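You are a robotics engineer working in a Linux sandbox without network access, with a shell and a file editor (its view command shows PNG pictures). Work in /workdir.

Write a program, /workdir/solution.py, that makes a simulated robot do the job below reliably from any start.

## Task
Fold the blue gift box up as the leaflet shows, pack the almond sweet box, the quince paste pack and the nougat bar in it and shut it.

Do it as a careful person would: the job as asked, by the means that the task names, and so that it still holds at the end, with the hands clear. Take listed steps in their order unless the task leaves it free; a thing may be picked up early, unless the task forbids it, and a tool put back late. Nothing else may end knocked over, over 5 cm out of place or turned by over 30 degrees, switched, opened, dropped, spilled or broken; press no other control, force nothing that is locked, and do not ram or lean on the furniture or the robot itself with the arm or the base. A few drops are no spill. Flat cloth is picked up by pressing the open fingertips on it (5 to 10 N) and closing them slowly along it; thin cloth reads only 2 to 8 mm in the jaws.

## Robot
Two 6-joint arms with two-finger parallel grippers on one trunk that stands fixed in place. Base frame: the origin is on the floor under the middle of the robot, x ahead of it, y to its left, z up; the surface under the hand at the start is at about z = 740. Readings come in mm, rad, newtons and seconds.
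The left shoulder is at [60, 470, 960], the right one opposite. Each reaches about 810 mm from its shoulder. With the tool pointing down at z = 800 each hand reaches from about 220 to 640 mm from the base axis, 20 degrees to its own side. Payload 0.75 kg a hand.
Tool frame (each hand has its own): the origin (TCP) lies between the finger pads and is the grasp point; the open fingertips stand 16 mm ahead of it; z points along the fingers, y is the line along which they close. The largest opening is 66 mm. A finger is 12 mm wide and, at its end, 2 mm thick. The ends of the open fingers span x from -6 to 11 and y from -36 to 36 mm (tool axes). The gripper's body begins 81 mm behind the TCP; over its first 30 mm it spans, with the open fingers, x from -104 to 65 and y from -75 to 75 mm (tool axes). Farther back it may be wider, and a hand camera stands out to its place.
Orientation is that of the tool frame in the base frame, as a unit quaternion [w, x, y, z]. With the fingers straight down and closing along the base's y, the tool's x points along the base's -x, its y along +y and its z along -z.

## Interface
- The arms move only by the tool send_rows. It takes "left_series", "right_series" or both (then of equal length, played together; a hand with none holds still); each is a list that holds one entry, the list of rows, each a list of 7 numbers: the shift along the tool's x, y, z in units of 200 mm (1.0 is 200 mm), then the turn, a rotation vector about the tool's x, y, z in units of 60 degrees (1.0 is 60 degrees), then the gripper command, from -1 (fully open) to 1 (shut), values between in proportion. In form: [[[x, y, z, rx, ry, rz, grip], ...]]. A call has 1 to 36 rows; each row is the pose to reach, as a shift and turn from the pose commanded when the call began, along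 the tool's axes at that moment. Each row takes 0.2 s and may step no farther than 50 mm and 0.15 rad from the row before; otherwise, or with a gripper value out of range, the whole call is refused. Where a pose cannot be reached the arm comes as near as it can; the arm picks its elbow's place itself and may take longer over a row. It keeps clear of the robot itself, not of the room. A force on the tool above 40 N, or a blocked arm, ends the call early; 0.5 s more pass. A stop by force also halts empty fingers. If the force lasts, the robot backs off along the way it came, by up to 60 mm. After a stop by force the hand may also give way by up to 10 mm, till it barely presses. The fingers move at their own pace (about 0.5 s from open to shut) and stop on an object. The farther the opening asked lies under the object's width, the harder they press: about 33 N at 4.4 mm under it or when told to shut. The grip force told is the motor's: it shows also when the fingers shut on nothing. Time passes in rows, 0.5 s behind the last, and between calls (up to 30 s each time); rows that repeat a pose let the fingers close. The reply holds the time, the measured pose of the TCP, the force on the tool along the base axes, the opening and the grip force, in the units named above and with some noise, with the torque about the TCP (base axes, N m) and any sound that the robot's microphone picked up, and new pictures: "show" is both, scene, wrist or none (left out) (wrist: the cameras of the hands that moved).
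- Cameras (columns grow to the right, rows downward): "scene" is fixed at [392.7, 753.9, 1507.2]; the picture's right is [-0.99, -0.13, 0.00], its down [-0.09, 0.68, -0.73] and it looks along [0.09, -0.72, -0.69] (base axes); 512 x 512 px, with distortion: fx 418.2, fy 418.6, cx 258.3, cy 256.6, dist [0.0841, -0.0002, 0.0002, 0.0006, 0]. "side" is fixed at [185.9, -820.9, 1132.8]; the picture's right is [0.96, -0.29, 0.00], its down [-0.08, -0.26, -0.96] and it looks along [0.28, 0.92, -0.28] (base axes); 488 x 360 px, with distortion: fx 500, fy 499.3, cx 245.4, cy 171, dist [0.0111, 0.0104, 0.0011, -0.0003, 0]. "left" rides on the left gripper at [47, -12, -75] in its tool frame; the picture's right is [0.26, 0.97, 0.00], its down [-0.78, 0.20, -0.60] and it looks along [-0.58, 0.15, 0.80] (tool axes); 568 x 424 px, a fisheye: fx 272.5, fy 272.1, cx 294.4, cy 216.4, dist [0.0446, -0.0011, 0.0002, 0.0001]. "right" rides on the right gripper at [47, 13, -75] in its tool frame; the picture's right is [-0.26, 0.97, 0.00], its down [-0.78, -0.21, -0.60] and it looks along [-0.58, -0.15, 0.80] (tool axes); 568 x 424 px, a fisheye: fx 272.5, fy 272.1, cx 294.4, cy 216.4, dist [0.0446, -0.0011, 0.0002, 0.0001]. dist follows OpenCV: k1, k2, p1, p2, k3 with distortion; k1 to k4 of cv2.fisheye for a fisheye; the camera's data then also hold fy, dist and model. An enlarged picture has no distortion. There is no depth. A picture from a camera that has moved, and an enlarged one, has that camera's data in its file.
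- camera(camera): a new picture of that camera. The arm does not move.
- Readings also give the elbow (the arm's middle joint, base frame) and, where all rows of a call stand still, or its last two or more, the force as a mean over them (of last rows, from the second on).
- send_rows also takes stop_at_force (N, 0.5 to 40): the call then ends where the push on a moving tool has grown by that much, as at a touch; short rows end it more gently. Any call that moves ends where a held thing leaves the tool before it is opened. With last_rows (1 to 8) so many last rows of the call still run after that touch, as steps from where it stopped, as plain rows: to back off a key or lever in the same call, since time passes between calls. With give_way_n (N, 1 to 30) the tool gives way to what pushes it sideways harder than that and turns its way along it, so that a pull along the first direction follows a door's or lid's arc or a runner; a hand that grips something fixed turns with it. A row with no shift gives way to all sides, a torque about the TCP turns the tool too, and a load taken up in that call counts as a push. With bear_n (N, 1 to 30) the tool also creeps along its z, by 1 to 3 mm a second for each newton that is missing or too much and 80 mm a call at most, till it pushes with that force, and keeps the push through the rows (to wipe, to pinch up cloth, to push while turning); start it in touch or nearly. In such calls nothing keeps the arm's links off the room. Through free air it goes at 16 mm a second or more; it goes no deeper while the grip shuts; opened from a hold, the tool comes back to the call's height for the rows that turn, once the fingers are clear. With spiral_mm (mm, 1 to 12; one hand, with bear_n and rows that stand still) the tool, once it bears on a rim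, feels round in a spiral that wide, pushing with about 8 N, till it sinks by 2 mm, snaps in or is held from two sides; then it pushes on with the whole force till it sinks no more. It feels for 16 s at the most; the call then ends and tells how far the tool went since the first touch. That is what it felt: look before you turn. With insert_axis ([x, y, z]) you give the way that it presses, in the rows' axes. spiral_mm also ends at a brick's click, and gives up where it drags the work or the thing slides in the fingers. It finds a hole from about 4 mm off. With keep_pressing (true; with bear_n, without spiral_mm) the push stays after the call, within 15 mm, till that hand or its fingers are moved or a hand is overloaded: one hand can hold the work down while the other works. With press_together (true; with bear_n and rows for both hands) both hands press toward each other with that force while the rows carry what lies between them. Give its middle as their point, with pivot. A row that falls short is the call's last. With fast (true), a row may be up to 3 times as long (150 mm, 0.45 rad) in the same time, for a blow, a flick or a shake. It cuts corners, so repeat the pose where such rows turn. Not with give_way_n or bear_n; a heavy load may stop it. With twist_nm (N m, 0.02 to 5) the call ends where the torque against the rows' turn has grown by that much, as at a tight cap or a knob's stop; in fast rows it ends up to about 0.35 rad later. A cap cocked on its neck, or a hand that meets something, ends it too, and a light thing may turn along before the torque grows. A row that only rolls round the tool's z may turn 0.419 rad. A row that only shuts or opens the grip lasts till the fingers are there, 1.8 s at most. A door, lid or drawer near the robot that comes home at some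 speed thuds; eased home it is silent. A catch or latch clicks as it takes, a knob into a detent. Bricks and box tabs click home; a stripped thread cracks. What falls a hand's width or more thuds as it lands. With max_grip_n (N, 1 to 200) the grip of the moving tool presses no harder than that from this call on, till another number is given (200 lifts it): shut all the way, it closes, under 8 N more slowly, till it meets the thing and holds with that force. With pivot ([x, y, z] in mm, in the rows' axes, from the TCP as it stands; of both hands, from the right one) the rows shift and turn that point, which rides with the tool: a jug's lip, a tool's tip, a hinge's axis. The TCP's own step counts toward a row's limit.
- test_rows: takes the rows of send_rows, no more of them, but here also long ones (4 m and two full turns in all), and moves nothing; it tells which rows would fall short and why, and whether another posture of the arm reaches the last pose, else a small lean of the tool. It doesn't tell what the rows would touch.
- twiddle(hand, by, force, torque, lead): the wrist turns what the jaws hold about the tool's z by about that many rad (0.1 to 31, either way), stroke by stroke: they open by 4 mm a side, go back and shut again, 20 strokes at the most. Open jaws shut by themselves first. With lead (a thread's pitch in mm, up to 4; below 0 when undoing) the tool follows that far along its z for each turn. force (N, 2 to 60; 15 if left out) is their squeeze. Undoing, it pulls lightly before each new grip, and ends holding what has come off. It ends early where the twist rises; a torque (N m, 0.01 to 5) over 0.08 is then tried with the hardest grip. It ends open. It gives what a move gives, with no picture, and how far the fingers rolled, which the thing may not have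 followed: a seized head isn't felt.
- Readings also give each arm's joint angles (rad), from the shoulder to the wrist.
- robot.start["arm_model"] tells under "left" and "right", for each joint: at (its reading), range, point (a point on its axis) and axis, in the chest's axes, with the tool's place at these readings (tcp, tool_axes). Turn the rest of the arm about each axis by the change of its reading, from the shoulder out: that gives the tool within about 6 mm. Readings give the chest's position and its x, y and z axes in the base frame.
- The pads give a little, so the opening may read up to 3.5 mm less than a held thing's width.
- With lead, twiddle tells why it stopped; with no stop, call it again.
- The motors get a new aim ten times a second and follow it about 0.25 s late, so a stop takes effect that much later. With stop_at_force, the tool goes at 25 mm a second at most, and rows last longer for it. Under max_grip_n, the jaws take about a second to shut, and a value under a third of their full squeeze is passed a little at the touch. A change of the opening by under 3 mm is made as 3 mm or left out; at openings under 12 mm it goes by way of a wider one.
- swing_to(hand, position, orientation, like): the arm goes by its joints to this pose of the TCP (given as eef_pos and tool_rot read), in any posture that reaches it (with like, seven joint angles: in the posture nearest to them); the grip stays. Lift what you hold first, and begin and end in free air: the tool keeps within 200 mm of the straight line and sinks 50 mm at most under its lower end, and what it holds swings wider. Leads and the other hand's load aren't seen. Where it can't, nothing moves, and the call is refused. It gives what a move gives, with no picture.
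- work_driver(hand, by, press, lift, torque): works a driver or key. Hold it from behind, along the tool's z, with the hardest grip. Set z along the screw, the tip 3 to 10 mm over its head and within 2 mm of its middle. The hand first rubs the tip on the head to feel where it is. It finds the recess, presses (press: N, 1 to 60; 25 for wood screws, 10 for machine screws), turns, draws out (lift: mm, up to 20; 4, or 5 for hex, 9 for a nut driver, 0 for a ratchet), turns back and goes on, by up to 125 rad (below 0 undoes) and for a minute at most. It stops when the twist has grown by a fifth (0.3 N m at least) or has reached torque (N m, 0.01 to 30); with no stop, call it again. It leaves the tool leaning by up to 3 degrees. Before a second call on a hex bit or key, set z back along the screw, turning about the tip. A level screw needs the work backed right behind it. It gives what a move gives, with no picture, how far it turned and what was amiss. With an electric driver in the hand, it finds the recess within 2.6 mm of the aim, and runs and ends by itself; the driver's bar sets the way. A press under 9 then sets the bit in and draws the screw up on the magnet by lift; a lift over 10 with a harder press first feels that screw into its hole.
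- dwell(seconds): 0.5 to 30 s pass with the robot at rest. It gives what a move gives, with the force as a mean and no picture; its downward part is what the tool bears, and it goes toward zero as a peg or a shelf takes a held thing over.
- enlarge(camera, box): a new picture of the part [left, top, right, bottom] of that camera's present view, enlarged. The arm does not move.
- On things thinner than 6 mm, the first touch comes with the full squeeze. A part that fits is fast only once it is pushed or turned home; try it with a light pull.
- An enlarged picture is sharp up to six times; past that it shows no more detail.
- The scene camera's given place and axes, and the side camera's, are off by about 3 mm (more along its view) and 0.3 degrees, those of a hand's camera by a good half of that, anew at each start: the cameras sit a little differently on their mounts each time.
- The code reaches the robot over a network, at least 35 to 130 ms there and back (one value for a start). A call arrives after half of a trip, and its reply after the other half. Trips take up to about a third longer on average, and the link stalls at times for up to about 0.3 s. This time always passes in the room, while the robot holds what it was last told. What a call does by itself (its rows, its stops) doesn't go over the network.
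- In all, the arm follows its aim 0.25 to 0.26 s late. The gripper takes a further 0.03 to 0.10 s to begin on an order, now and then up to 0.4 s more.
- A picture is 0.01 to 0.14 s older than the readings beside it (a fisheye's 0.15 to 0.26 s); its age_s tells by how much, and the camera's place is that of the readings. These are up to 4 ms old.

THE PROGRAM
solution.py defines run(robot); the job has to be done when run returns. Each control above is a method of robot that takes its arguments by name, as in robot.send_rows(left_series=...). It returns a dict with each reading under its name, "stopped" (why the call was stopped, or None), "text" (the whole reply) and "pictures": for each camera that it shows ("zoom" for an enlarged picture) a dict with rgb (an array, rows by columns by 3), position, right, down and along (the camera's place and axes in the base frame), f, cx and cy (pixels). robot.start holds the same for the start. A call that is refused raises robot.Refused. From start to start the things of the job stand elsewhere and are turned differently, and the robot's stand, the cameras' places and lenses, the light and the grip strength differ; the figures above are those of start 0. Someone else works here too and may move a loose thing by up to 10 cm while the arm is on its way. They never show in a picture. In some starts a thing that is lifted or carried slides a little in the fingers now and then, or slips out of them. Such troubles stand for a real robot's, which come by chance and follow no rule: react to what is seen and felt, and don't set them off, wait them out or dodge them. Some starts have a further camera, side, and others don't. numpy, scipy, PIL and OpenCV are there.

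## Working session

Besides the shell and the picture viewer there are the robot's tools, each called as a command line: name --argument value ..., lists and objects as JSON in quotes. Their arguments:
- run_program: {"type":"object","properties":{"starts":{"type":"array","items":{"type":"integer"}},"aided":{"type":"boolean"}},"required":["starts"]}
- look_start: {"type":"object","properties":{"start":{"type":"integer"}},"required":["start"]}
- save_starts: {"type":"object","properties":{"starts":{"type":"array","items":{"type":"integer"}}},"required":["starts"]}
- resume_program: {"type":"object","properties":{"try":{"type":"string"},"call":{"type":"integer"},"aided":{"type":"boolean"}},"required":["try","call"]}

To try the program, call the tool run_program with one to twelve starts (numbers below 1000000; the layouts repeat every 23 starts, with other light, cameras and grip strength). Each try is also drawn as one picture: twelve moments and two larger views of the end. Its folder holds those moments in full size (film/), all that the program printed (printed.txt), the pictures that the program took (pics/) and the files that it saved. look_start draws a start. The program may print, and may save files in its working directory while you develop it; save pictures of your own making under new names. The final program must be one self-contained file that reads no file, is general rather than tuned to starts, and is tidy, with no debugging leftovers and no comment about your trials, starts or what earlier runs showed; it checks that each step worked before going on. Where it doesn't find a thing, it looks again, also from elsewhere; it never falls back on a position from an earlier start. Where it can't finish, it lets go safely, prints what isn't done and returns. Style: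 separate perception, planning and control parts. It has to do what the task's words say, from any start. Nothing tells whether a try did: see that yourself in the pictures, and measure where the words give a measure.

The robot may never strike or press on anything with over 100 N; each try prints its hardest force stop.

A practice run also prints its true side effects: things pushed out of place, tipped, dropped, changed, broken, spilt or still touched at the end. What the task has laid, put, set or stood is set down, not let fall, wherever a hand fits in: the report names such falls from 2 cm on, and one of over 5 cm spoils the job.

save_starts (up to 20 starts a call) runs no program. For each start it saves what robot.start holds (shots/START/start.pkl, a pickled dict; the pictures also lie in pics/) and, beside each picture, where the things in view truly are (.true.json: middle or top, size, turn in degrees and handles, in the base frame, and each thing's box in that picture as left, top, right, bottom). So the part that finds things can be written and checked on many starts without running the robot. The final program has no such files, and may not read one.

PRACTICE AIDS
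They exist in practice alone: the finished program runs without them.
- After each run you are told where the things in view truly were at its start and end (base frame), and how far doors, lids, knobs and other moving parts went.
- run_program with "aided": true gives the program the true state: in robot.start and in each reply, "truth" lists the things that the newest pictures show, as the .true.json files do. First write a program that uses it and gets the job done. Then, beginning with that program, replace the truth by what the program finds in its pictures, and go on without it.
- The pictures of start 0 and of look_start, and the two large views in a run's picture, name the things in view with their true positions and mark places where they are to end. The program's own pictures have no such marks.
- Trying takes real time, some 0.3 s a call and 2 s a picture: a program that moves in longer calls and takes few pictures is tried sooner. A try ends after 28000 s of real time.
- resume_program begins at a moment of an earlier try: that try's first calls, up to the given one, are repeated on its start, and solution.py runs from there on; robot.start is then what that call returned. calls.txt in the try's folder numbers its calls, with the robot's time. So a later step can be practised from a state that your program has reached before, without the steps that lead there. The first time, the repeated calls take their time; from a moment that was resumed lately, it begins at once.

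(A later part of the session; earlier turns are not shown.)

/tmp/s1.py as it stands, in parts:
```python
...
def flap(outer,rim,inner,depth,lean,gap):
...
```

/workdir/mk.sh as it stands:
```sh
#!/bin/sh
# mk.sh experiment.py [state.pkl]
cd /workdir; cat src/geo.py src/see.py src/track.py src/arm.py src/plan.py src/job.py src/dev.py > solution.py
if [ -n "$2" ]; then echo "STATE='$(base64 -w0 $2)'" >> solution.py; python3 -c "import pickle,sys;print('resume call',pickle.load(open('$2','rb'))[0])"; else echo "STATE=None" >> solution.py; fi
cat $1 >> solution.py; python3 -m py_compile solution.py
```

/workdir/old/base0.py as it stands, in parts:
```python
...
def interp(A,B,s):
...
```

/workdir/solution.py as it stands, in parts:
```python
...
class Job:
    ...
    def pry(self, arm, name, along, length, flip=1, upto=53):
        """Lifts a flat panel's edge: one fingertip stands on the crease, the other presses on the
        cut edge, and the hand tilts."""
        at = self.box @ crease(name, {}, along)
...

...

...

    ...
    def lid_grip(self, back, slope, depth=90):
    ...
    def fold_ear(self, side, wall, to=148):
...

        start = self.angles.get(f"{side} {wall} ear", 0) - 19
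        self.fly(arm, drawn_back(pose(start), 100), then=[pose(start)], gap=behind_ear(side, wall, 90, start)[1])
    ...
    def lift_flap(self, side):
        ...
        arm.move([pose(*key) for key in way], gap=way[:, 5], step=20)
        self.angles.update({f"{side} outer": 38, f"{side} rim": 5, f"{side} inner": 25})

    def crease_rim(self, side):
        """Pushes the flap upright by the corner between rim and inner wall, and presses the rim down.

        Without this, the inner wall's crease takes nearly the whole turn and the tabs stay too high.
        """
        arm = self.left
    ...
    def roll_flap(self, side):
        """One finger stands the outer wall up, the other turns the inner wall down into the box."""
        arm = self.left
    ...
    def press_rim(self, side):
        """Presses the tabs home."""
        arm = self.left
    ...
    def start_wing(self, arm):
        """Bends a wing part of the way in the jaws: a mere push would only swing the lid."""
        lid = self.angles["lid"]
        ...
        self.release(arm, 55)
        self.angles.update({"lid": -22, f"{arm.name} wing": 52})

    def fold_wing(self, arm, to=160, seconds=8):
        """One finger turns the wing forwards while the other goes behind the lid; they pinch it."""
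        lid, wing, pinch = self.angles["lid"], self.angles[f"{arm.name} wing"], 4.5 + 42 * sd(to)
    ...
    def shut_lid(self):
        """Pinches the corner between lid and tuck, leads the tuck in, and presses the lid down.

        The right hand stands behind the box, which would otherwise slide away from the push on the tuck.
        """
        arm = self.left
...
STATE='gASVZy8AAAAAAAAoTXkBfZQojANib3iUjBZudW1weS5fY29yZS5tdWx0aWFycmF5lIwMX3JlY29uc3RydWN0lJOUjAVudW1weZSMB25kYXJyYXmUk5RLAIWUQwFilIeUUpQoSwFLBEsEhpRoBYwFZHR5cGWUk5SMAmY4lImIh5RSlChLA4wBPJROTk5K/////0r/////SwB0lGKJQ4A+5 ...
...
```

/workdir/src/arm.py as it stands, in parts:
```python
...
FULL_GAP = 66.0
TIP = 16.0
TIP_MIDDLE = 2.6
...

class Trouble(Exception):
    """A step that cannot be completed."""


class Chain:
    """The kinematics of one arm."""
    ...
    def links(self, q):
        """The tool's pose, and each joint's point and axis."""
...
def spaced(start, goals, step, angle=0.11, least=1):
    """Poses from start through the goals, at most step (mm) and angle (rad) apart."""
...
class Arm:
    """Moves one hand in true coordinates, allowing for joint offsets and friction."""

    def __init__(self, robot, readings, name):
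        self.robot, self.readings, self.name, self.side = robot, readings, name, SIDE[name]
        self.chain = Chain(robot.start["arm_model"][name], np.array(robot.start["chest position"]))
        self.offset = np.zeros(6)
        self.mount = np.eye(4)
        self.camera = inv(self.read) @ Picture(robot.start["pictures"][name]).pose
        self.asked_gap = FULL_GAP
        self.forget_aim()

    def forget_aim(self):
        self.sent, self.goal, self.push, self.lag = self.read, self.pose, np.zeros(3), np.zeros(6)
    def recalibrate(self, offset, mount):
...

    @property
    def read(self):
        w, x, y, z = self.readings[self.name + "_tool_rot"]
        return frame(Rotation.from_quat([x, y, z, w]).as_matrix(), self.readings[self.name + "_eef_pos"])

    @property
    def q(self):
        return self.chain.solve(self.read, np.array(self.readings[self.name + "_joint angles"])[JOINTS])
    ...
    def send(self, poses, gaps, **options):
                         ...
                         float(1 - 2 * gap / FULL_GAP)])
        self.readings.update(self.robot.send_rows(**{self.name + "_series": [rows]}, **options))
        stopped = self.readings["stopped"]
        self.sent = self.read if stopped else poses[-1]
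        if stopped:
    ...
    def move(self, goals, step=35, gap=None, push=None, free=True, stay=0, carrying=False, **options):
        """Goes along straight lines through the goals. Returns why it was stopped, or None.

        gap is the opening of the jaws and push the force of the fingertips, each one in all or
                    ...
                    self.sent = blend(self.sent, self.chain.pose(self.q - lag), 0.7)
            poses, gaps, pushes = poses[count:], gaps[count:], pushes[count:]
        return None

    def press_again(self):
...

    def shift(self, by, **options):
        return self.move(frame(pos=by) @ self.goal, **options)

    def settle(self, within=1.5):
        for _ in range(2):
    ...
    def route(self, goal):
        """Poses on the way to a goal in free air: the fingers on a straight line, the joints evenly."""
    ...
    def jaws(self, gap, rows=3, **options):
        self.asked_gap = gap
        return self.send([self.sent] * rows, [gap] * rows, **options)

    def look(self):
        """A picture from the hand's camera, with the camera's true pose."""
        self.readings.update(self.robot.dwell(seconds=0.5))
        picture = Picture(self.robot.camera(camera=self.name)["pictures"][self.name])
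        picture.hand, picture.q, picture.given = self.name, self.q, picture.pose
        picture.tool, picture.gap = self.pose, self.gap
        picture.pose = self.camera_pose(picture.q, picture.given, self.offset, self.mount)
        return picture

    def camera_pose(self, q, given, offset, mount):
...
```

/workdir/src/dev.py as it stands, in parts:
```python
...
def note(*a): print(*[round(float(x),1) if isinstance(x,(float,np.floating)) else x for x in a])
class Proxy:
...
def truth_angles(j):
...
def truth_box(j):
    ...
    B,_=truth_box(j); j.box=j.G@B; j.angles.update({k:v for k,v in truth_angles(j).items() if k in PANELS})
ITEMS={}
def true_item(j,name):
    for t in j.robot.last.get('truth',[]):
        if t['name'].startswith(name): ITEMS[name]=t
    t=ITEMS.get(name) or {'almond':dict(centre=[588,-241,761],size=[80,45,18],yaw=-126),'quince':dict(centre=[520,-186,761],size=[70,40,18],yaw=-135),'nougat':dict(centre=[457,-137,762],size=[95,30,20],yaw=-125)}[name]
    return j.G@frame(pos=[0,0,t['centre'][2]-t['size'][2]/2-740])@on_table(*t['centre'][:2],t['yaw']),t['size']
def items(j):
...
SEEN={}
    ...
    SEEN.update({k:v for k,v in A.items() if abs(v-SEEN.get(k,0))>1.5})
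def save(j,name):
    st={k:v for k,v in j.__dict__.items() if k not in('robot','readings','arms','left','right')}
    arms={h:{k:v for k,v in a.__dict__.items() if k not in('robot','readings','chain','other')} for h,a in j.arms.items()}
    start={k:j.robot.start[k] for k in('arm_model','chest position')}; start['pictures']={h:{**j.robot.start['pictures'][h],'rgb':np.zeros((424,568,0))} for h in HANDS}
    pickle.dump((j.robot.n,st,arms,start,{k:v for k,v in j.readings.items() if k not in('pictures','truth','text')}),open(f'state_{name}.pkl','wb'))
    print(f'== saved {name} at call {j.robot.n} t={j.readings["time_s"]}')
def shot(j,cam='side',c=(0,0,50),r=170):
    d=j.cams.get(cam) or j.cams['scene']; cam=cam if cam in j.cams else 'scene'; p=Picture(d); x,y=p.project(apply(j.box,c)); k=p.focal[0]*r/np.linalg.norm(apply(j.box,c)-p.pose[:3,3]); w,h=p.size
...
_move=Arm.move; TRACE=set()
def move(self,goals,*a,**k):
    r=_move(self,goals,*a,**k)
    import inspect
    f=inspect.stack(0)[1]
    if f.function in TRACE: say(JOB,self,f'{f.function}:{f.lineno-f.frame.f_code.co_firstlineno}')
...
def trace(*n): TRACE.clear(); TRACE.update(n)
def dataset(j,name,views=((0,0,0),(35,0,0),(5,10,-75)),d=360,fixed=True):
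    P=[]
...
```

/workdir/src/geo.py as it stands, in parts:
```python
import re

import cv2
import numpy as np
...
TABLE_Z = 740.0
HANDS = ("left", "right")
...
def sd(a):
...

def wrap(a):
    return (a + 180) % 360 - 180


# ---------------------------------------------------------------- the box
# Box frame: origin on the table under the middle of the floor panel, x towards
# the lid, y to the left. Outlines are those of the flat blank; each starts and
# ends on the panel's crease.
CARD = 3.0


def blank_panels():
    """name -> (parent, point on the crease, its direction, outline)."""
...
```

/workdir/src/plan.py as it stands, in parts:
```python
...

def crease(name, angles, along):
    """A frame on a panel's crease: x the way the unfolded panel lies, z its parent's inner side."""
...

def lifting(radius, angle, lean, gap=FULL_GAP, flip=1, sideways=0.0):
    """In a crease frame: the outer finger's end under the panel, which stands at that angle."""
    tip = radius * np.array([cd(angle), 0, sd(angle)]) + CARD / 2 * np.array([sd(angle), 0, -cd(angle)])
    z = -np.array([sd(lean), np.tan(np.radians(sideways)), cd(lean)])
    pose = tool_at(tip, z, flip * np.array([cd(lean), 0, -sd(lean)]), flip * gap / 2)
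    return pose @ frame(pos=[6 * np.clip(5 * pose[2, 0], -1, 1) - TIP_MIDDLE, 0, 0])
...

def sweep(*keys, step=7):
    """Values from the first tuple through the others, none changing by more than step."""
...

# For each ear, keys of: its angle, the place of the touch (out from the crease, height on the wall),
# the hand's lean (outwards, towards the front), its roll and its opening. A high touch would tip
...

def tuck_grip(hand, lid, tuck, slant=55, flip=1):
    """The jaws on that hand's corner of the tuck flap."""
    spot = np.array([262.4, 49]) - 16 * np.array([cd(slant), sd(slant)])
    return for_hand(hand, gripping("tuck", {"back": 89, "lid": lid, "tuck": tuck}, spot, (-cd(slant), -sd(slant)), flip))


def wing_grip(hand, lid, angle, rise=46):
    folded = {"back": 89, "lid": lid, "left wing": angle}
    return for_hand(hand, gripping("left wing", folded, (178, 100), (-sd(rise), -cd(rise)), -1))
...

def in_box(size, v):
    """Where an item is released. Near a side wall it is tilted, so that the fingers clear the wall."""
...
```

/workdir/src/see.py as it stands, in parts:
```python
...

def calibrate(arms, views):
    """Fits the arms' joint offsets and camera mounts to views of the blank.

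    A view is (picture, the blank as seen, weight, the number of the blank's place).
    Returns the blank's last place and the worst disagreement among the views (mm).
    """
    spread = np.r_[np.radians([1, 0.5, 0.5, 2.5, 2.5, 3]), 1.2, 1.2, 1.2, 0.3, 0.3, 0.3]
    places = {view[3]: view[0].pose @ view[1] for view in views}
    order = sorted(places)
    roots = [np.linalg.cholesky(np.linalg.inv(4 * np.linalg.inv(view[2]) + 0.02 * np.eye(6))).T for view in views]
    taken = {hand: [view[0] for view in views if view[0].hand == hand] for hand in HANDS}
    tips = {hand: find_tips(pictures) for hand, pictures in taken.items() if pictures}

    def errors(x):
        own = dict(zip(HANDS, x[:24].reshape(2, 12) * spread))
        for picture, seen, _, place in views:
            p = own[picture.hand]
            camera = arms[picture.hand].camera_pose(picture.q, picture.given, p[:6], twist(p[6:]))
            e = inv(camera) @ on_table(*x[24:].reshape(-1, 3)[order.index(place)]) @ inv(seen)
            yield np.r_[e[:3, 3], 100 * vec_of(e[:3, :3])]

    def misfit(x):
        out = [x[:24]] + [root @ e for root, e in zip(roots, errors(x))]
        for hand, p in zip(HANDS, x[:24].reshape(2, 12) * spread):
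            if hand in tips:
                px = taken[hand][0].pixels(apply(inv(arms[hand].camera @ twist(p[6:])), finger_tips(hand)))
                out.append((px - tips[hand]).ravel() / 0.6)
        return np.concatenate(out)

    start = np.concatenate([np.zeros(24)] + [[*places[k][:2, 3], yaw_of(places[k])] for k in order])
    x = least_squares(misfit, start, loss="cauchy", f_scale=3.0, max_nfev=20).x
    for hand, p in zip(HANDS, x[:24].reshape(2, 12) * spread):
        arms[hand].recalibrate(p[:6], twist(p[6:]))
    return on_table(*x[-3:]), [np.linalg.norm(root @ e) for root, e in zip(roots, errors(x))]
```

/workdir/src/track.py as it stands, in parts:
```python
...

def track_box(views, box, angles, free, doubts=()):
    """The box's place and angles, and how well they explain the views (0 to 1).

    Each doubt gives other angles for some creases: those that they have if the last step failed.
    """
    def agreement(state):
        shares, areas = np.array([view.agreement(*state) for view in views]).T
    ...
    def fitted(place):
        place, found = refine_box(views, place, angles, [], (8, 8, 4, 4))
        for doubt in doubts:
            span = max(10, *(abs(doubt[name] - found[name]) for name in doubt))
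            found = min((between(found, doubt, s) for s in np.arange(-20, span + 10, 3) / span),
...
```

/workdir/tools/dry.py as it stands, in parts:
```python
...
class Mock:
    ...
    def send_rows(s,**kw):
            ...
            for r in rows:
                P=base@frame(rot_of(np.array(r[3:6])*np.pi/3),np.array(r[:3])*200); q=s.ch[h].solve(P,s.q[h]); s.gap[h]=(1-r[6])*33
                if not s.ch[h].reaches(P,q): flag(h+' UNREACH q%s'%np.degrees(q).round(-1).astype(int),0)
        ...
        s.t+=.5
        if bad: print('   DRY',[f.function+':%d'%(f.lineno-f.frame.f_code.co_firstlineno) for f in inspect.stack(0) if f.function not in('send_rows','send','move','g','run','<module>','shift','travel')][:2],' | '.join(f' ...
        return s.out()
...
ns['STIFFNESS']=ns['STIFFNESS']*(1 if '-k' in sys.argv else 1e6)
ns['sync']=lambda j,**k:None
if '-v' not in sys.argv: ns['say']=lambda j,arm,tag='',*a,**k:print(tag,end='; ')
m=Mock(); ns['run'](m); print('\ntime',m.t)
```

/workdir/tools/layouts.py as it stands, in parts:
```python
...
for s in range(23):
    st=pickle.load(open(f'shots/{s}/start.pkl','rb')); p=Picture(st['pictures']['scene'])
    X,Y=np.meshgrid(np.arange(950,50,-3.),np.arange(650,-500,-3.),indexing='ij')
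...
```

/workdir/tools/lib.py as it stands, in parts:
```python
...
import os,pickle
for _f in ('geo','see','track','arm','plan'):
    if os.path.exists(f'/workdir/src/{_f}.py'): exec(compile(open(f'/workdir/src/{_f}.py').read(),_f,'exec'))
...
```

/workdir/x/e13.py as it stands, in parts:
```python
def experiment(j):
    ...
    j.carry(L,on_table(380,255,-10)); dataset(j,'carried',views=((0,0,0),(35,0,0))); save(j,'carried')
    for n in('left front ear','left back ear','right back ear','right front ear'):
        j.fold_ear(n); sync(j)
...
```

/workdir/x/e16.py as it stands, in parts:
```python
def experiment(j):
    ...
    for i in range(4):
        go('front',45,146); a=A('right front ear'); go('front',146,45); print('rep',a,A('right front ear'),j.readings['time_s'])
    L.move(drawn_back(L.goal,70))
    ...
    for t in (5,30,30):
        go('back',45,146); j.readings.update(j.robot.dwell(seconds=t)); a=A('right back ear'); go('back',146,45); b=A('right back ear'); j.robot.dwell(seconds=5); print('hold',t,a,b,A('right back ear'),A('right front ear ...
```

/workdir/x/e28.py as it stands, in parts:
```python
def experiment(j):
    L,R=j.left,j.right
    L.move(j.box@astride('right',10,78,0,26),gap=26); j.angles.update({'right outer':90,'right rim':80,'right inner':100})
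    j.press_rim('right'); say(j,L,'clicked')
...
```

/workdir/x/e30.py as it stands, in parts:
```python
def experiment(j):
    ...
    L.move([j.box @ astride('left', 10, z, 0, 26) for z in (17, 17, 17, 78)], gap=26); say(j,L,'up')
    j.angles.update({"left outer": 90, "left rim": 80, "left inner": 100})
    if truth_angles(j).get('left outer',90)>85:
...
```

```bash
cd /workdir && python3 - <<'E'
s=open('src/arm.py').read()
s=s.replace('''class Trouble(Exception):
    """A step that cannot be completed."""
''','''class Mishap(Exception):
    """A move that went wrong. The step may be tried again."""


class Trouble(Exception):
    """A step that cannot be completed."""


class Link:
    """The robot's controls, its latest readings, and the number of clicks that it has heard."""

    def __init__(self, robot):
        self.robot, self.readings, self.clicks = robot, dict(robot.start), 0

    def call(self, control, **arguments):
        try:
            reply = getattr(self.robot, control)(**arguments)
        except self.robot.Refused as refusal:
            raise Mishap(f"{control} was refused: {refusal}") from None
        self.readings.update(reply)
        self.clicks += sum(line.count("click") for line in reply["text"].splitlines() if line.startswith("heard"))
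        return reply

    def wait(self, seconds):
        self.call("dwell", seconds=seconds)
''')
s=s.replace('''    def __init__(self, robot, readings, name):
        self.robot, self.readings, self.name, self.side = robot, readings, name, SIDE[name]
        self.chain = Chain(robot.start["arm_model"][name], np.array(robot.start["chest position"]))
        self.offset = np.zeros(6)
        self.mount = np.eye(4)
        self.camera = inv(self.read) @ Picture(robot.start["pictures"][name]).pose
        self.asked_gap = FULL_GAP
''','''    def __init__(self, link, name):
        self.link, self.readings, self.name, self.side = link, link.readings, name, SIDE[name]
        self.chain = Chain(self.readings["arm_model"][name], np.array(self.readings["chest position"]))
        self.offset = np.zeros(6)
        self.mount = np.eye(4)
        self.camera = inv(self.read) @ Picture(self.readings["pictures"][name]).pose
        self.asked_gap = FULL_GAP
        self.other = None
''')
s=s.replace('''        self.readings.update(self.robot.send_rows(**{self.name + "_series": [rows]}, **options))
        stopped = self.readings["stopped"]
''','''        stopped = self.link.call("send_rows", **{self.name + "_series": [rows]}, **options)["stopped"]
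''')
s=s.replace('''        """Goes along straight lines through the goals. Returns why it was stopped, or None.
''','''        """Goes along straight lines through the goals. A stop on the way is a Mishap.
''')
s=s.replace('''                    self.forget_aim()
                    return stopped
''','''                    self.forget_aim()
                    raise Mishap(stopped)
''')
s=s.replace('''            poses, gaps, pushes = poses[count:], gaps[count:], pushes[count:]
        return None
''','''            poses, gaps, pushes = poses[count:], gaps[count:], pushes[count:]
''')
s=s.replace('''    def shift(self, by, **options):
        return self.move(frame(pos=by) @ self.goal, **options)

''','')
s=s.replace('''        return self.send([self.sent] * rows, [gap] * rows, **options)
''','''        self.send([self.sent] * rows, [gap] * rows, **options)

    def bodies(self):
        """The corners of convex bodies that cover the hand and the end of the forearm."""
        pose, points, _ = self.chain.links(self.q + self.offset)
        forearm = [cuboid(p - 45, p + 45) for p in (points[4], points[4] + 180 * unit(points[2] - points[4]))]
        parts = [finger_corners(self.gap + 4, side) for side in (1, -1)] + [
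            cuboid((-30, -80, -100), (62, 80, -68)), cuboid((-130, -28, -140), (30, 28, -85)),
            cuboid((-42, -42, -240), (42, 42, -90))]
        return [apply(pose, part) for part in parts] + [np.vstack(forearm)]
''')
s=s.replace('''        self.readings.update(self.robot.dwell(seconds=0.5))
        picture = Picture(self.robot.camera(camera=self.name)["pictures"][self.name])
''','''        self.link.wait(0.5)
        picture = Picture(self.link.call("camera", camera=self.name)["pictures"][self.name])
''')
open('src/arm.py','w').write(s)
s=open('src/geo.py').read()
s=s.replace('''def wrap(a):
    return (a + 180) % 360 - 180
''','''def wrap(a):
    return (a + 180) % 360 - 180


def cuboid(low, high):
    return np.array(np.meshgrid(*zip(low, high)), float).reshape(3, -1).T


def apart(a, b):
    """How far two places on the table differ, in mm; a turn counts at 150 mm from the middle."""
    return np.hypot(np.linalg.norm((a - b)[:2, 3]), 150 * np.radians(wrap(yaw_of(a) - yaw_of(b))))
''')
open('src/geo.py','w').write(s)
E
grep -h "heard" runs/053_start0/* runs/051_start0/* 2>/dev/null | head -3
python3 - <<'E'
exec(open('/workdir/tools/h.py').read())
# drag planning check
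def fingers(spot,roll): return tool_at([*spot,CARD],-EZ,[-sd(roll),cd(roll),0])@frame(pos=[-TIP_MIDDLE,0,0])
c=CH['left']
import time
for n in list(range(23))+['b']:
    if n=='b': B=on_table(345,265,0); goals=[on_table(345,265,30),on_table(380,160,90)]
    else:
        b=things(n)['blue gift box']; B=on_table(*b['centre'][:2],wrap(b['yaw']+90)); goals=[on_table(345,265,0)]
    way=[B]+spaced(B,goals,80,0.4); t=time.time()
    R=sorted([(min(ease(c,p@fingers(s,r)) for p in way),s,r) for s in[(0,0),(0,60),(88,50),(175,0),(176,95)] for r in (-90,0,90,180)],reverse=True)
    P=np.vstack([box_points(p,{}) for p in spaced(B,goals,20,.1)]); P0=box_points(B,{})
    print(n,B[:2,3],round(yaw_of(B)),[(round(a),s,r) for a,s,r in R[:3]],'x',P0[:,0].min().round(),P[:,0].min().round(),P0[:,0].max().round(),P[:,0].max().round(),'ymin',P0[:,1].min().round(),P[:,1].min().round(),round(time.time()-t,1))
E
```

```text
   ! 257 heard: click, click
                if any(w in l.lower() for w in('sound','click','heard','thud','short','buckl')): print('   !',s.n,l[:150])
   ! 201 heard: click, click
0 [377. 130.] 0 [(26, (88, 50), 90), (25, (88, 50), -90), (25, (88, 50), 0)] x 258.0 226.0 663.0 659.0 ymin -90.0 -71.0 0.1
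1 [344. 244.] 10 [(29, (176, 95), 90), (29, (176, 95), -90), (29, (176, 95), 0)] x 212.0 219.0 634.0 634.0 ymin 20.0 32.0 0.1
2 [387. 148.] -36 [(21, (0, 0), 0), (21, (0, 0), -90), (20, (0, 0), 90)] x 222.0 223.0 652.0 656.0 ymin -73.0 -48.0 0.2
3 [328. 274.] 20 [(27, (176, 95), 0), (27, (176, 95), -90), (27, (176, 95), 90)] x 183.0 194.0 615.0 631.0 ymin 53.0 44.0 0.1
4 [343. 133.] -37 [(22, (88, 50), 90), (22, (88, 50), -90), (21, (88, 50), 0)] x 176.0 185.0 606.0 635.0 ymin -89.0 -62.0 0.1
5 [415. 146.] 13 [(25, (88, 50), 90), (25, (88, 50), -90), (25, (88, 50), 0)] x 279.0 226.0 705.0 695.0 ymin -78.0 -61.0 0.1
6 [430. 238.] 13 [(27, (88, 50), 0), (27, (88, 50), -90), (27, (88, 50), 90)] x 294.0 226.0 720.0 703.0 ymin 14.0 19.0 0.1
7 [398. 234.] 11 [(27, (88, 50), 0), (27, (88, 50), -90), (27, (88, 50), 90)] x 265.0 226.0 688.0 675.0 ymin 10.0 18.0 0.1
8 [290. 206.] 19 [(25, (176, 95), 0), (25, (175, 0), 90), (25, (176, 95), -90)] x 147.0 163.0 577.0 631.0 ymin -16.0 -6.0 0.1
9 [333.  51.] 24 [(29, (176, 95), -90), (29, (176, 95), 0), (28, (176, 95), 90)] x 183.0 187.0 616.0 632.0 ymin -167.0 -149.0 0.2
10 [304. 183.] 23 [(26, (176, 95), 0), (26, (176, 95), -90), (25, (176, 95), 90)] x 155.0 170.0 588.0 631.0 ymin -36.0 -23.0 0.1
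11 [317. 205.] -15 [(27, (88, 50), 0), (27, (88, 50), -90), (27, (88, 50), 90)] x 179.0 191.0 607.0 631.0 ymin -18.0 -4.0 0.1
12 [402. 135.] 19 [(27, (88, 50), 0), (27, (88, 50), -90), (27, (88, 50), 90)] x 259.0 226.0 689.0 684.0 ymin -87.0 -72.0 0.1
13 [296.  82.] -15 [(26, (88, 50), 90), (26, (88, 50), -90), (26, (88, 50), 0)] x 158.0 165.0 586.0 631.0 ymin -141.0 -123.0 0.1
14 [313.  25.] -7 [(21, (0, 0), 0), (21, (0, 0), -90), (20, (0, 0), 90)] x 185.0 188.0 603.0 631.0 ymin -199.0 -180.0 0.2
15 [306. 134.] -10 [(27, (88, 50), 0), (27, (88, 50), -90), (27, (88, 50), 90)] x 174.0 182.0 596.0 631.0 ymin -90.0 -71.0 0.1
16 [373. 126.] 31 [(29, (176, 95), 90), (29, (176, 95), -90), (29, (176, 95), 0)] x 215.0 216.0 647.0 650.0 ymin -84.0 -72.0 0.1
17 [379. 237.] 10 [(27, (88, 50), 0), (27, (176, 95), 90), (27, (88, 50), -90)] x 247.0 226.0 669.0 657.0 ymin 13.0 23.0 0.1
18 [346. 144.] 3 [(27, (88, 50), 0), (27, (88, 50), -90), (27, (88, 50), 90)] x 223.0 223.0 634.0 634.0 ymin -78.0 -60.0 0.2
19 [354. 156.] 7 [(27, (88, 50), 0), (27, (88, 50), -90), (27, (88, 50), 90)] x 226.0 226.0 644.0 642.0 ymin -68.0 -49.0 0.1
20 [385.  37.] 64 [(27, (88, 50), 0), (27, (88, 50), -90), (26, (176, 95), -90)] x 169.0 172.0 601.0 644.0 ymin -116.0 -102.0 0.2
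21 [316. 220.] -32 [(27, (88, 50), 0), (27, (88, 50), -90), (27, (88, 50), 90)] x 157.0 168.0 588.0 631.0 ymin 5.0 12.0 0.1
22 [345. 209.] 37 [(25, (175, 0), 90), (24, (175, 0), -90), (24, (175, 0), 0)] x 178.0 187.0 608.0 635.0 ymin 8.0 8.0 0.1
b [345. 265.] 0 [(21, (0, 0), -90), (21, (0, 0), 0), (20, (175, 0), -90)] x 226.0 147.0 631.0 635.0 ymin 45.0 41.0 0.2
```

```bash
cd /workdir && python3 - <<'E'
exec(open('/workdir/tools/h.py').read())
ims=[]
for s in range(23):
    st=pickle.load(open(f'shots/{s}/start.pkl','rb')); p=Picture(st['pictures']['scene'])
    k=3.2
    X,Y=np.meshgrid(np.arange(900,80,-k),np.arange(560,-300,-k),indexing='ij')
    px=p.project(np.stack([X,Y,0*X+740],-1)); im=p.sample(p.rgb,px)[...,::-1].copy(); im[~p.holds(px,0)]=0
    b=things(s)['blue gift box']; B=on_table(*b['centre'][:2],wrap(b['yaw']+90))
    m=np.zeros(im.shape[:2],np.uint8)
    for P in spaced(B,[on_table(345,265,0),on_table(345,265,30),on_table(380,160,90)],10,.05):
        for _,_,_,o in PANELS.values():
            w=o@P[:2,:2].T+P[:2,3]; cv2.fillPoly(m,[np.c_[(560-w[:,1])/k,(900-w[:,0])/k].round().astype(np.int32)],1)
    cv2.drawContours(im,cv2.findContours(m,0,1)[0],-1,(0,0,255))
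    cv2.putText(im,str(s),(5,20),0,.7,(0,255,0),2); ims.append(im)
ims.append(0*ims[0])
cv2.imwrite('/tmp/v.png',np.vstack([np.hstack(ims[i:i+6]) for i in range(0,24,6)]))
E
```

```text
(no output)
```

View /tmp/v.png

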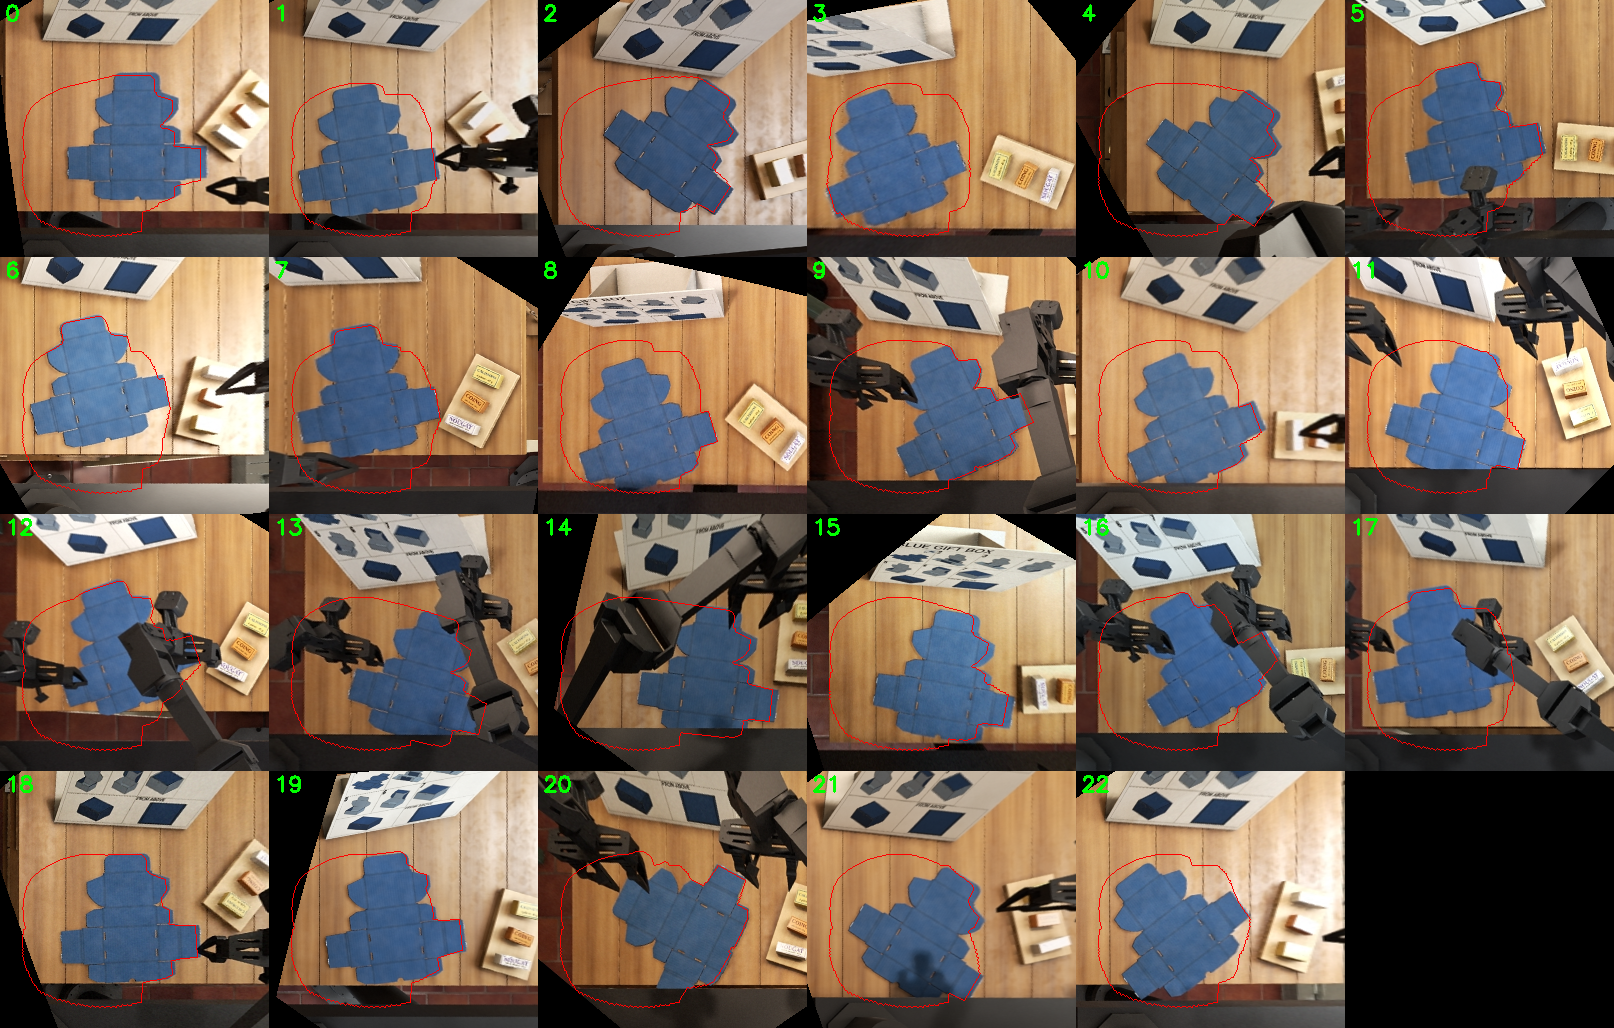

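```bash
cd /workdir && python3 - <<'E'
old=open('src/job.py').read()
def body(name):
    i=old.index(f'    def {name}(')
    k=old.find('\n    def ',i+10); k2=old.find('\n    # ----',i+10)
    ends=[x for x in (k,k2) if x>0]; e=min(ends) if ends else len(old)
    return old[i:e].rstrip('\n')+'\n\n'
open('src/work.py','w').write('''

# ---------------------------------------------------------------- control: the hands at work
HOLD_FORCE = 20.0
SETTING_TIME = 10.0  # for which a crease is held overbent, so that it keeps more of the bend


class Hands:
    """Both arms, what is known of the box, and the moves that all steps have in common."""

    def __init__(self, robot):
        self.link = Link(robot)
        self.left, self.right = Arm(self.link, "left"), Arm(self.link, "right")
        self.left.other, self.right.other = self.right, self.left
        self.box = on_table(350, 150, 0)
        self.angles = dict.fromkeys(PANELS, 0.0)  # as expected after the last move
        self.seen = dict(self.angles)  # as at the last look
        self.contents = {}  # the places of the packed items, in the box frame
        self.holder = None  # the arm that holds the box
        self.wary = True

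    # ---- looking
    def view(self, arm):
        inside = [apply(self.box @ place, item_corners(name, 3)) for name, place in self.contents.items()]
        return BoxView(arm.look(), arm.other.bodies() + inside)

    def look(self):
        """Measures where the box is and how far its panels are folded."""
        arm, views = self.left, []
        if self.holder is arm:
            self.let_go()
        changed = {name: angle for name, angle in self.seen.items() if abs(angle - self.angles[name]) > 10}
        doubts = [changed] * bool(changed) + [{name: angle} for name, angle in changed.items() if len(changed) > 1]
        for goal in box_views(arm.chain, self.box, self.angles):
            self.fly(arm, goal, gap=FULL_GAP)
            views.append(self.view(arm))
            if len(views) > 1:
                box, angles, agreement = track_box(views, self.box, self.angles, loose(self.angles, changed), doubts)
                if agreement > 0.9:
                    break
        if agreement < 0.7:
            raise Trouble("the box cannot be made out")
        self.wary = self.wary or apart(box, self.box) > 8
        self.box, self.angles, self.seen = box, angles, dict(angles)

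    def glance(self, arm):
        """Makes sure, just before a touch, that the box is still where it was."""
        if self.wary and self.holder is None:
            agreement, area = self.view(arm).agreement(self.box, self.angles)
            if area > 3000 and agreement < 0.8:
                self.wary = False
                raise Mishap("the box seems to have been moved")

    # ---- moving
    def fly(self, arm, goal, then=(), **options):
        """Takes a free hand to a pose, over the box and the board."""
        way = arched(arm.route(goal), np.vstack([box_points(self.box, self.angles), BOARD_SIDE]))
        arm.move([*way, goal, *then], **options)

    def approach(self, arm, before, pose, gap):
        """Takes a free hand to a pose at the box, by way of one before it."""
        self.fly(arm, before, gap=gap)
        self.glance(arm)
        arm.move(pose)

    def park(self, arm):
        if np.linalg.norm((arm.goal - parked(arm.name))[:3, 3]) > 20:
            self.fly(arm, parked(arm.name), gap=FULL_GAP)

    def take(self, arm, hold, gap=30, from_above=False):
        """Grips a panel; hold is the hand's pose in the box frame."""
        pose = self.box @ hold
        self.approach(arm, raised(pose, 50) if from_above else drawn_back(pose, 45), pose, gap)
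        arm.settle()
        arm.jaws(0, rows=4)
        if not 1 < arm.gap < 13:
            raise Mishap("the jaws have not shut on the card")

    def release(self, arm, by=70):
        arm.jaws(30)
        arm.move(drawn_back(arm.goal, by))

    def lift_off(self, arm, by=90):
        arm.move([arm.goal, raised(arm.goal, 12), drawn_back(raised(arm.goal, 12), by)])

    def hold_down(self, arm, spot):
        """Presses the floor to the table with shut fingers, so that the box cannot slide."""
        if self.holder is not arm:
            self.make_room(arm)
            pose = self.box @ spot
            self.approach(arm, drawn_back(pose, 110), raised(pose, 6), 0)
            arm.move([pose, pose], push=[-2 * EZ, -HOLD_FORCE * EZ], step=3)
            self.holder = arm

    def hold_front(self, arm, v=-22, force=8):
        """Grips the front wall and presses it down."""
        if self.holder is not arm:
            self.make_room(arm)
            self.take(arm, front_grip(arm.name, v), from_above=True)
            arm.move(arm.goal, push=-force * EZ)
            self.holder = arm

    def make_room(self, arm):
        self.let_go()
        self.park(arm.other)

    def let_go(self):
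        """The hand that holds the box leaves it."""
        arm, self.holder = self.holder, None
        if arm is not None:
            if self.box_height(arm) < 15:
                self.lift_off(arm)
            else:
                arm.move(arm.goal)
                arm.jaws(30)
                arm.move([raised(arm.goal, 40), frame(pos=60 * EZ - 10 * self.box[:3, 0]) @ arm.goal])
            if arm is self.right:
                self.park(arm)

    @staticmethod
    def box_height(arm):
        return apply(arm.goal, TIP * EZ)[2] - TABLE_Z

    def withdraw(self):
        """After a mishap: the hand that was at work opens and backs away."""
        for arm in (self.left, self.right):
            if arm is not self.holder and self.box_height(arm) < 220:
                arm.forget_aim()
                arm.jaws(min(FULL_GAP, max(30, arm.gap + 12)), max_grip_n=200)
                for goal in (raised(drawn_back(arm.goal, 25), 5), raised(drawn_back(arm.goal, 70), 30)):
                    try:
                        arm.move(goal, step=12)
                    except Mishap:
                        arm.jaws(FULL_GAP)
        self.angles = dict(self.seen) if self.angles == self.seen else self.angles
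        if self.holder is not self.right:
            self.park(self.right)

    # ---- bringing the box to where the hands can work on it
    def drag(self, places, force=15):
        """Slides the flat blank with the open fingertips."""
        arm = self.left
        hold = dragging(arm.chain, self.box, places)
        self.approach(arm, raised(self.box @ hold, 70), raised(self.box @ hold, 8), 60)
        arm.move([self.box @ hold] * 2, push=[-2 * EZ, -force * EZ], step=3)
        way = [place @ hold for place in spaced(self.box, places, 20, 0.12)]
        steps = np.diff([pose[:3, 3] for pose in [arm.goal] + way], axis=0)
        self.box = places[-1]
        arm.move(way, push=[force * (0.55 * unit(step) - EZ) for step in steps], step=20)
        self.lift_off(arm)

    def slide(self, arm, hold, places):
        """Grips a wall from above, and leads the box over the table."""
        self.take(arm, hold, gap=34, from_above=True)
        way = [place @ hold for place in spaced(self.box, places, 25, 0.1)]
        self.box = places[-1]
        arm.move(way, stay=1)
        self.holder = arm
        self.let_go()

    def bring(self, station):
        """Brings the box to a station, if it is not near there, by whatever can be held of it so far."""
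        *via, goal = [on_table(*place) for place in STATIONS[station]]
        for tolerance in (24, 12, 12, 20, 30):
            if apart(self.box, goal) < tolerance:
                return
            left = wrap(yaw_of(goal) - yaw_of(self.box))
            places = [p for p in via if 0 < (yaw_of(goal) - yaw_of(p)) / turn_of(self.box, goal) < 1] + [goal]
            self.let_go()
            self.park(self.right)
            if self.angles["front"] < 45:
                self.drag(places)
            elif self.angles["right outer"] < 80:
                self.slide(self.left, gripping("front", self.angles, (-97, 35), (1, 0)), places)
            elif self.angles["left outer"] < 80:
                self.slide(self.left, side_grip(), places)
            else:
                self.park(self.left)
                self.slide(self.right, front_grip("right", 25), places)
            self.look()
        raise Trouble("the box cannot be brought to where the hands reach it")
''')
E
```

```text
(no output)
```

```bash
cd /workdir && cat > src/work.py <<'E'


# ---------------------------------------------------------------- control: moves that all steps share
HOLD_FORCE = 20.0


class Hands:
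    """Both arms, and what is known of the box."""

    def __init__(self, robot):
        self.link = Link(robot)
        self.left, self.right = Arm(self.link, "left"), Arm(self.link, "right")
        self.left.other, self.right.other = self.right, self.left
        self.box = on_table(350, 150, 0)
        self.angles = dict.fromkeys(PANELS, 0.0)  # of the creases, as expected after the last move
        self.seen = dict(self.angles)  # and as at the last look
        self.locked = set()  # panels that can no longer move
        self.contents = {}  # the places of the packed items in the box frame
        self.pictures = []  # of the last look
        self.holder = None  # the arm that holds the box
        self.false_alarm = False

    def view(self, arm, hidden=()):
        packed = [apply(self.box @ place, item_corners(name, 3)) for name, place in self.contents.items()]
        return BoxView(arm.look(), [*arm.other.bodies(), *packed, *hidden])

    def look(self):
        """Measures where the box is and how far its panels are folded."""
        if self.holder is self.left:
            self.let_go()
        before = {name: angle for name, angle in self.seen.items() if abs(angle - self.angles[name]) > 10}
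        free = [name for name in PANELS if name in before or abs(self.angles[name]) > 5 and name not in self.locked]
        views, agreement = [], 0
        for goal in box_views(self.left.chain, self.box, self.angles):
            self.fly(self.left, goal, gap=FULL_GAP)
            views.append(self.view(self.left))
            if len(views) > 1:
                box, angles, agreement = track_box(views, self.box, self.angles, free, before)
                if agreement > 0.9:
                    break
        if agreement < 0.7:
            raise Trouble("the box cannot be made out")
        self.false_alarm &= apart(box, self.box) < 8
        self.box, self.angles, self.seen = box, angles, dict(angles)
        self.pictures = [view.picture for view in views]

    def glance(self, arm, hidden=()):
        """Makes sure, just before a touch, that a box which no hand holds is still where it was."""
        if self.holder is None and not self.false_alarm:
            agreement, area = self.view(arm, hidden).agreement(self.box, self.angles)
            if area > 3000 and agreement < 0.8:
                self.false_alarm = True
                raise Mishap("the box seems to have been moved")
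        self.false_alarm = False

    def fly(self, arm, goal, then=(), **options):
        """Takes a hand to a pose in free air, over the box and the board."""
        obstacles = np.vstack([box_points(self.box, self.angles), box_points(self.box, self.seen), BOARD_SIDE])
        arm.move([*arched(arm.route(goal), obstacles), goal, *then], **options)

    def approach(self, arm, before, pose, gap):
        """Takes a hand to a pose at the box, by way of one before it."""
        self.fly(arm, before, gap=gap)
        self.glance(arm)
        arm.move(pose)

    def park(self, arm):
        if np.linalg.norm((arm.goal - parked(arm.name))[:3, 3]) > 20:
            self.fly(arm, parked(arm.name), gap=FULL_GAP)

    def take(self, arm, hold, gap=30, from_above=False):
        """Grips a panel; hold is the hand's pose in the box frame."""
        pose = self.box @ hold
        self.approach(arm, raised(pose, 50) if from_above else drawn_back(pose, 45), pose, gap)
        arm.settle()
        arm.jaws(0, rows=4)
        if not 1 < arm.gap < 13:
            raise Mishap("the jaws have not shut on the card")

    def release(self, arm, by):
        arm.jaws(30)
        arm.move(drawn_back(arm.goal, by))

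    def lift_off(self, arm, by=90):
        arm.move([arm.goal, raised(arm.goal, 12), drawn_back(raised(arm.goal, 12), by)])

    def hold_down(self, arm, spot):
        """Presses the floor to the table with shut fingers, so that the box cannot slide."""
        if self.holder is not arm:
            self.make_room(arm)
            pose = self.box @ spot
            self.approach(arm, drawn_back(pose, 110), raised(pose, 6), 0)
            arm.move([pose, pose], push=[-2 * EZ, -HOLD_FORCE * EZ], step=3)
            self.holder = arm

    def hold_front(self, arm, v=-22, force=8):
        """Grips the front wall and presses it down."""
        if self.holder is not arm:
            self.make_room(arm)
            self.take(arm, front_grip(arm.name, v), from_above=True)
            arm.move(arm.goal, push=-force * EZ)
            self.holder = arm

    def make_room(self, arm):
        self.let_go()
        self.park(arm.other)

    def let_go(self):
        """The hand that holds the box leaves it."""
        arm, self.holder = self.holder, None
        if arm is None:
            return
        if arm.height < 15:
            self.lift_off(arm)
        else:
            arm.move(arm.goal)
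            arm.jaws(30)
            arm.move([raised(arm.goal, 40), frame(pos=60 * EZ - 10 * self.box[:3, 0]) @ arm.goal])
        if arm is self.right:
            self.park(arm)

    def withdraw(self):
        """After a mishap: a hand that was at work opens and backs away."""
        for arm in (self.left, self.right):
            if arm is not self.holder:
                arm.forget_aim()
                arm.jaws(np.clip(arm.gap + 12, 30, FULL_GAP), max_grip_n=200)
                for back, up in ((25, 5), (40, 25)) if arm.height < 200 else ():
                    try:
                        arm.move(raised(drawn_back(arm.goal, back), up), step=12)
                    except Mishap:
                        arm.jaws(FULL_GAP)
        if self.holder is not self.right:
            self.park(self.right)

    def lead_box(self, arm, hold, way, **options):
        try:
            arm.move(way, **options)
        finally:
            self.box = levelled(arm.pose @ inv(hold))

    def drag(self, places, force=15):
        """Slides the flat blank with the open fingertips."""
        arm = self.left
        hold = dragging(arm.chain, self.box, places)
        self.approach(arm, raised(self.box @ hold, 60), raised(self.box @ hold, 8), 60)
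        arm.move([self.box @ hold] * 2, push=[-2 * EZ, -force * EZ], step=3)
        way = [place @ hold for place in spaced(self.box, places, 20, 0.12)]
        steps = np.diff([pose[:3, 3] for pose in [arm.goal] + way], axis=0)
        self.lead_box(arm, hold, way, push=[force * (0.55 * unit(step) - EZ) for step in steps], step=20)
        self.lift_off(arm)

    def slide(self, arm, hold, places):
        """Grips a wall from above, and leads the box over the table."""
        self.take(arm, hold, gap=34, from_above=True)
        self.lead_box(arm, hold, [place @ hold for place in spaced(self.box, places, 25, 0.1)], stay=1, carrying=True)
        self.holder = arm
        self.let_go()

    def bring(self, station):
        """Brings the box to a station, unless it is near there, by whatever can be held of it so far."""
        for tolerance in (24, 14, 14, 20, 30):
            places = way_to(station, self.box)
            if apart(self.box, places[-1]) < tolerance:
                return
            if "left outer" in self.locked:
                self.make_room(self.right)
                self.slide(self.right, front_grip("right", 25), places)
            else:
                self.make_room(self.left)
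                if "right outer" in self.locked:
                    self.slide(self.left, side_grip(), places)
                elif self.angles["front"] > 45:
                    self.slide(self.left, gripping("front", self.angles, (-97, 35), (1, 0)), places)
                else:
                    self.drag(places)
            self.look()
        raise Trouble("the box cannot be brought to where the hands reach it")
E
cat > src/job.py <<'E'


# ---------------------------------------------------------------- control: the single steps
SETTING_TIME = 10.0  # for which a crease is held overbent, so that it keeps more of the bend


class Steps(Hands):
    """Each step notes the angles that it is going to leave as soon as it is at the panel."""

    def survey(self):
        """Finds the blank, and calibrates both hands on it. Returns whether all views agree."""
        views = []
        for arm in (self.left, self.right):
            self.park(arm.other)
            found = 0
            for index in range(len(SURVEY[arm.name])):
                self.fly(arm, survey_view(arm.name, index, self.box))
                picture = arm.look()
                seen, weight, share = fit_blank(picture, spot_blank(picture)[0])
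                if share > 0.6:
                    views.append((picture, seen, weight))
                    found += 1
                    if len(views) == 1:
                        self.box = levelled(picture.pose @ seen)
            if found < 4:
                return False
        self.park(self.right)
        self.box, misfits = calibrate({"left": self.left, "right": self.right}, views)
        note("views", len(views), np.array(misfits), self.box[:2, 3], yaw_of(self.box))
        return np.sort(misfits)[-2] < 12

    def pry(self, name):
        """Lifts a flat panel's edge: one fingertip stands on the crease, the other presses on the
        cut edge, and the hand tilts."""
        arm, wide = self.left, min(FULL_GAP, PRYING[name][1] + 5)

        def pose(angle, gap):
            return self.box @ prying(name, wide, angle, gap)

        self.approach(arm, raised(pose(-2.3, wide), 60), raised(pose(-2.3, wide), 8), wide)
        self.angles[name] = 21
        arm.settle()
        arm.move([pose(-2.3, wide)] * 2, push=[-3 * EZ, -16 * EZ], step=3)
        arm.move(pose(-2.3, wide - 4.5), gap=0, push=-16 * EZ, stay=6, max_grip_n=9)
        gap = arm.gap
        arm.move([pose(a, gap) for a in sweep(-2.3, 15, step=4)], push=-18 * EZ)
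        arm.move([pose(a, gap) for a in sweep(15, 53, step=6)], push=-20 * EZ)
        arm.move([pose(a, gap) for a in sweep(53, 22, step=6)], push=-14 * EZ)
        arm.move([pose(22, FULL_GAP)] * 2, gap=FULL_GAP, push=[-8 * EZ, -3 * EZ], max_grip_n=200)
        self.lift_off(arm)

    def raise_front(self):
        arm, at = self.right, self.box @ crease("front", {}, 30)

        def through(force, *keys):
            way = sweep(*keys)
            arm.move([at @ lifting(*key, flip=-1) for key in way], step=9, gap=way[:, 3],
                     push=[at[:3, :3] @ turn(-EY, a)[:3, :3] @ [0, 0, force] for a in way[:, 1]])

        self.hold_down(self.left, pressing([38, 0, CARD], 25, 0, 90))
        start = at @ lifting(70, 4, 38, flip=-1)
        self.approach(arm, raised(start, 10), start, FULL_GAP)
        self.angles.update({"front": 90, "left front ear": -40, "right front ear": -40})
        arm.settle()
        through(0, (70, 4, 38, 66), (51, 5, 38, 66))
        through(2, (51, 5, 38, 66), (48, 45, 42, 66), (48, 100, 42, 40), (48, 136, 45, 26))
        through(9, (48, 136, 45, 26), (48, 152, 45, 26))
        self.link.wait(1.5 * SETTING_TIME)
        through(0, (48, 148, 45, 26), (50, 75, 42, 40), (90, 70, 42, 40))
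        self.park(arm)

    def take_lid(self):
        """Slips a finger under the tuck flap, and on under the lid."""
        arm, gap = self.left, 56
        at = self.box @ crease("tuck", {}, 0)
        self.approach(arm, raised(at @ lifting(66, 4, 50, gap), 10), at @ lifting(66, 4, 50, gap), gap)
        arm.settle()
        arm.move(at @ lifting(42, 5, 50, gap), step=5)
        arm.move(self.box @ under_tuck(15, 22, gap), step=8)
        arm.move([self.box @ under_tuck(tuck, 76, gap) for tuck in (15, 0)], step=8)
        arm.move([self.box @ lid_grip(12, 25) @ frame(pos=[0, 1.5 - g / 2, 0]) for g in (42, 28, 14, 3)],
                 gap=[42, 28, 14, 0], stay=3)
        if not 1 < arm.gap < 6:
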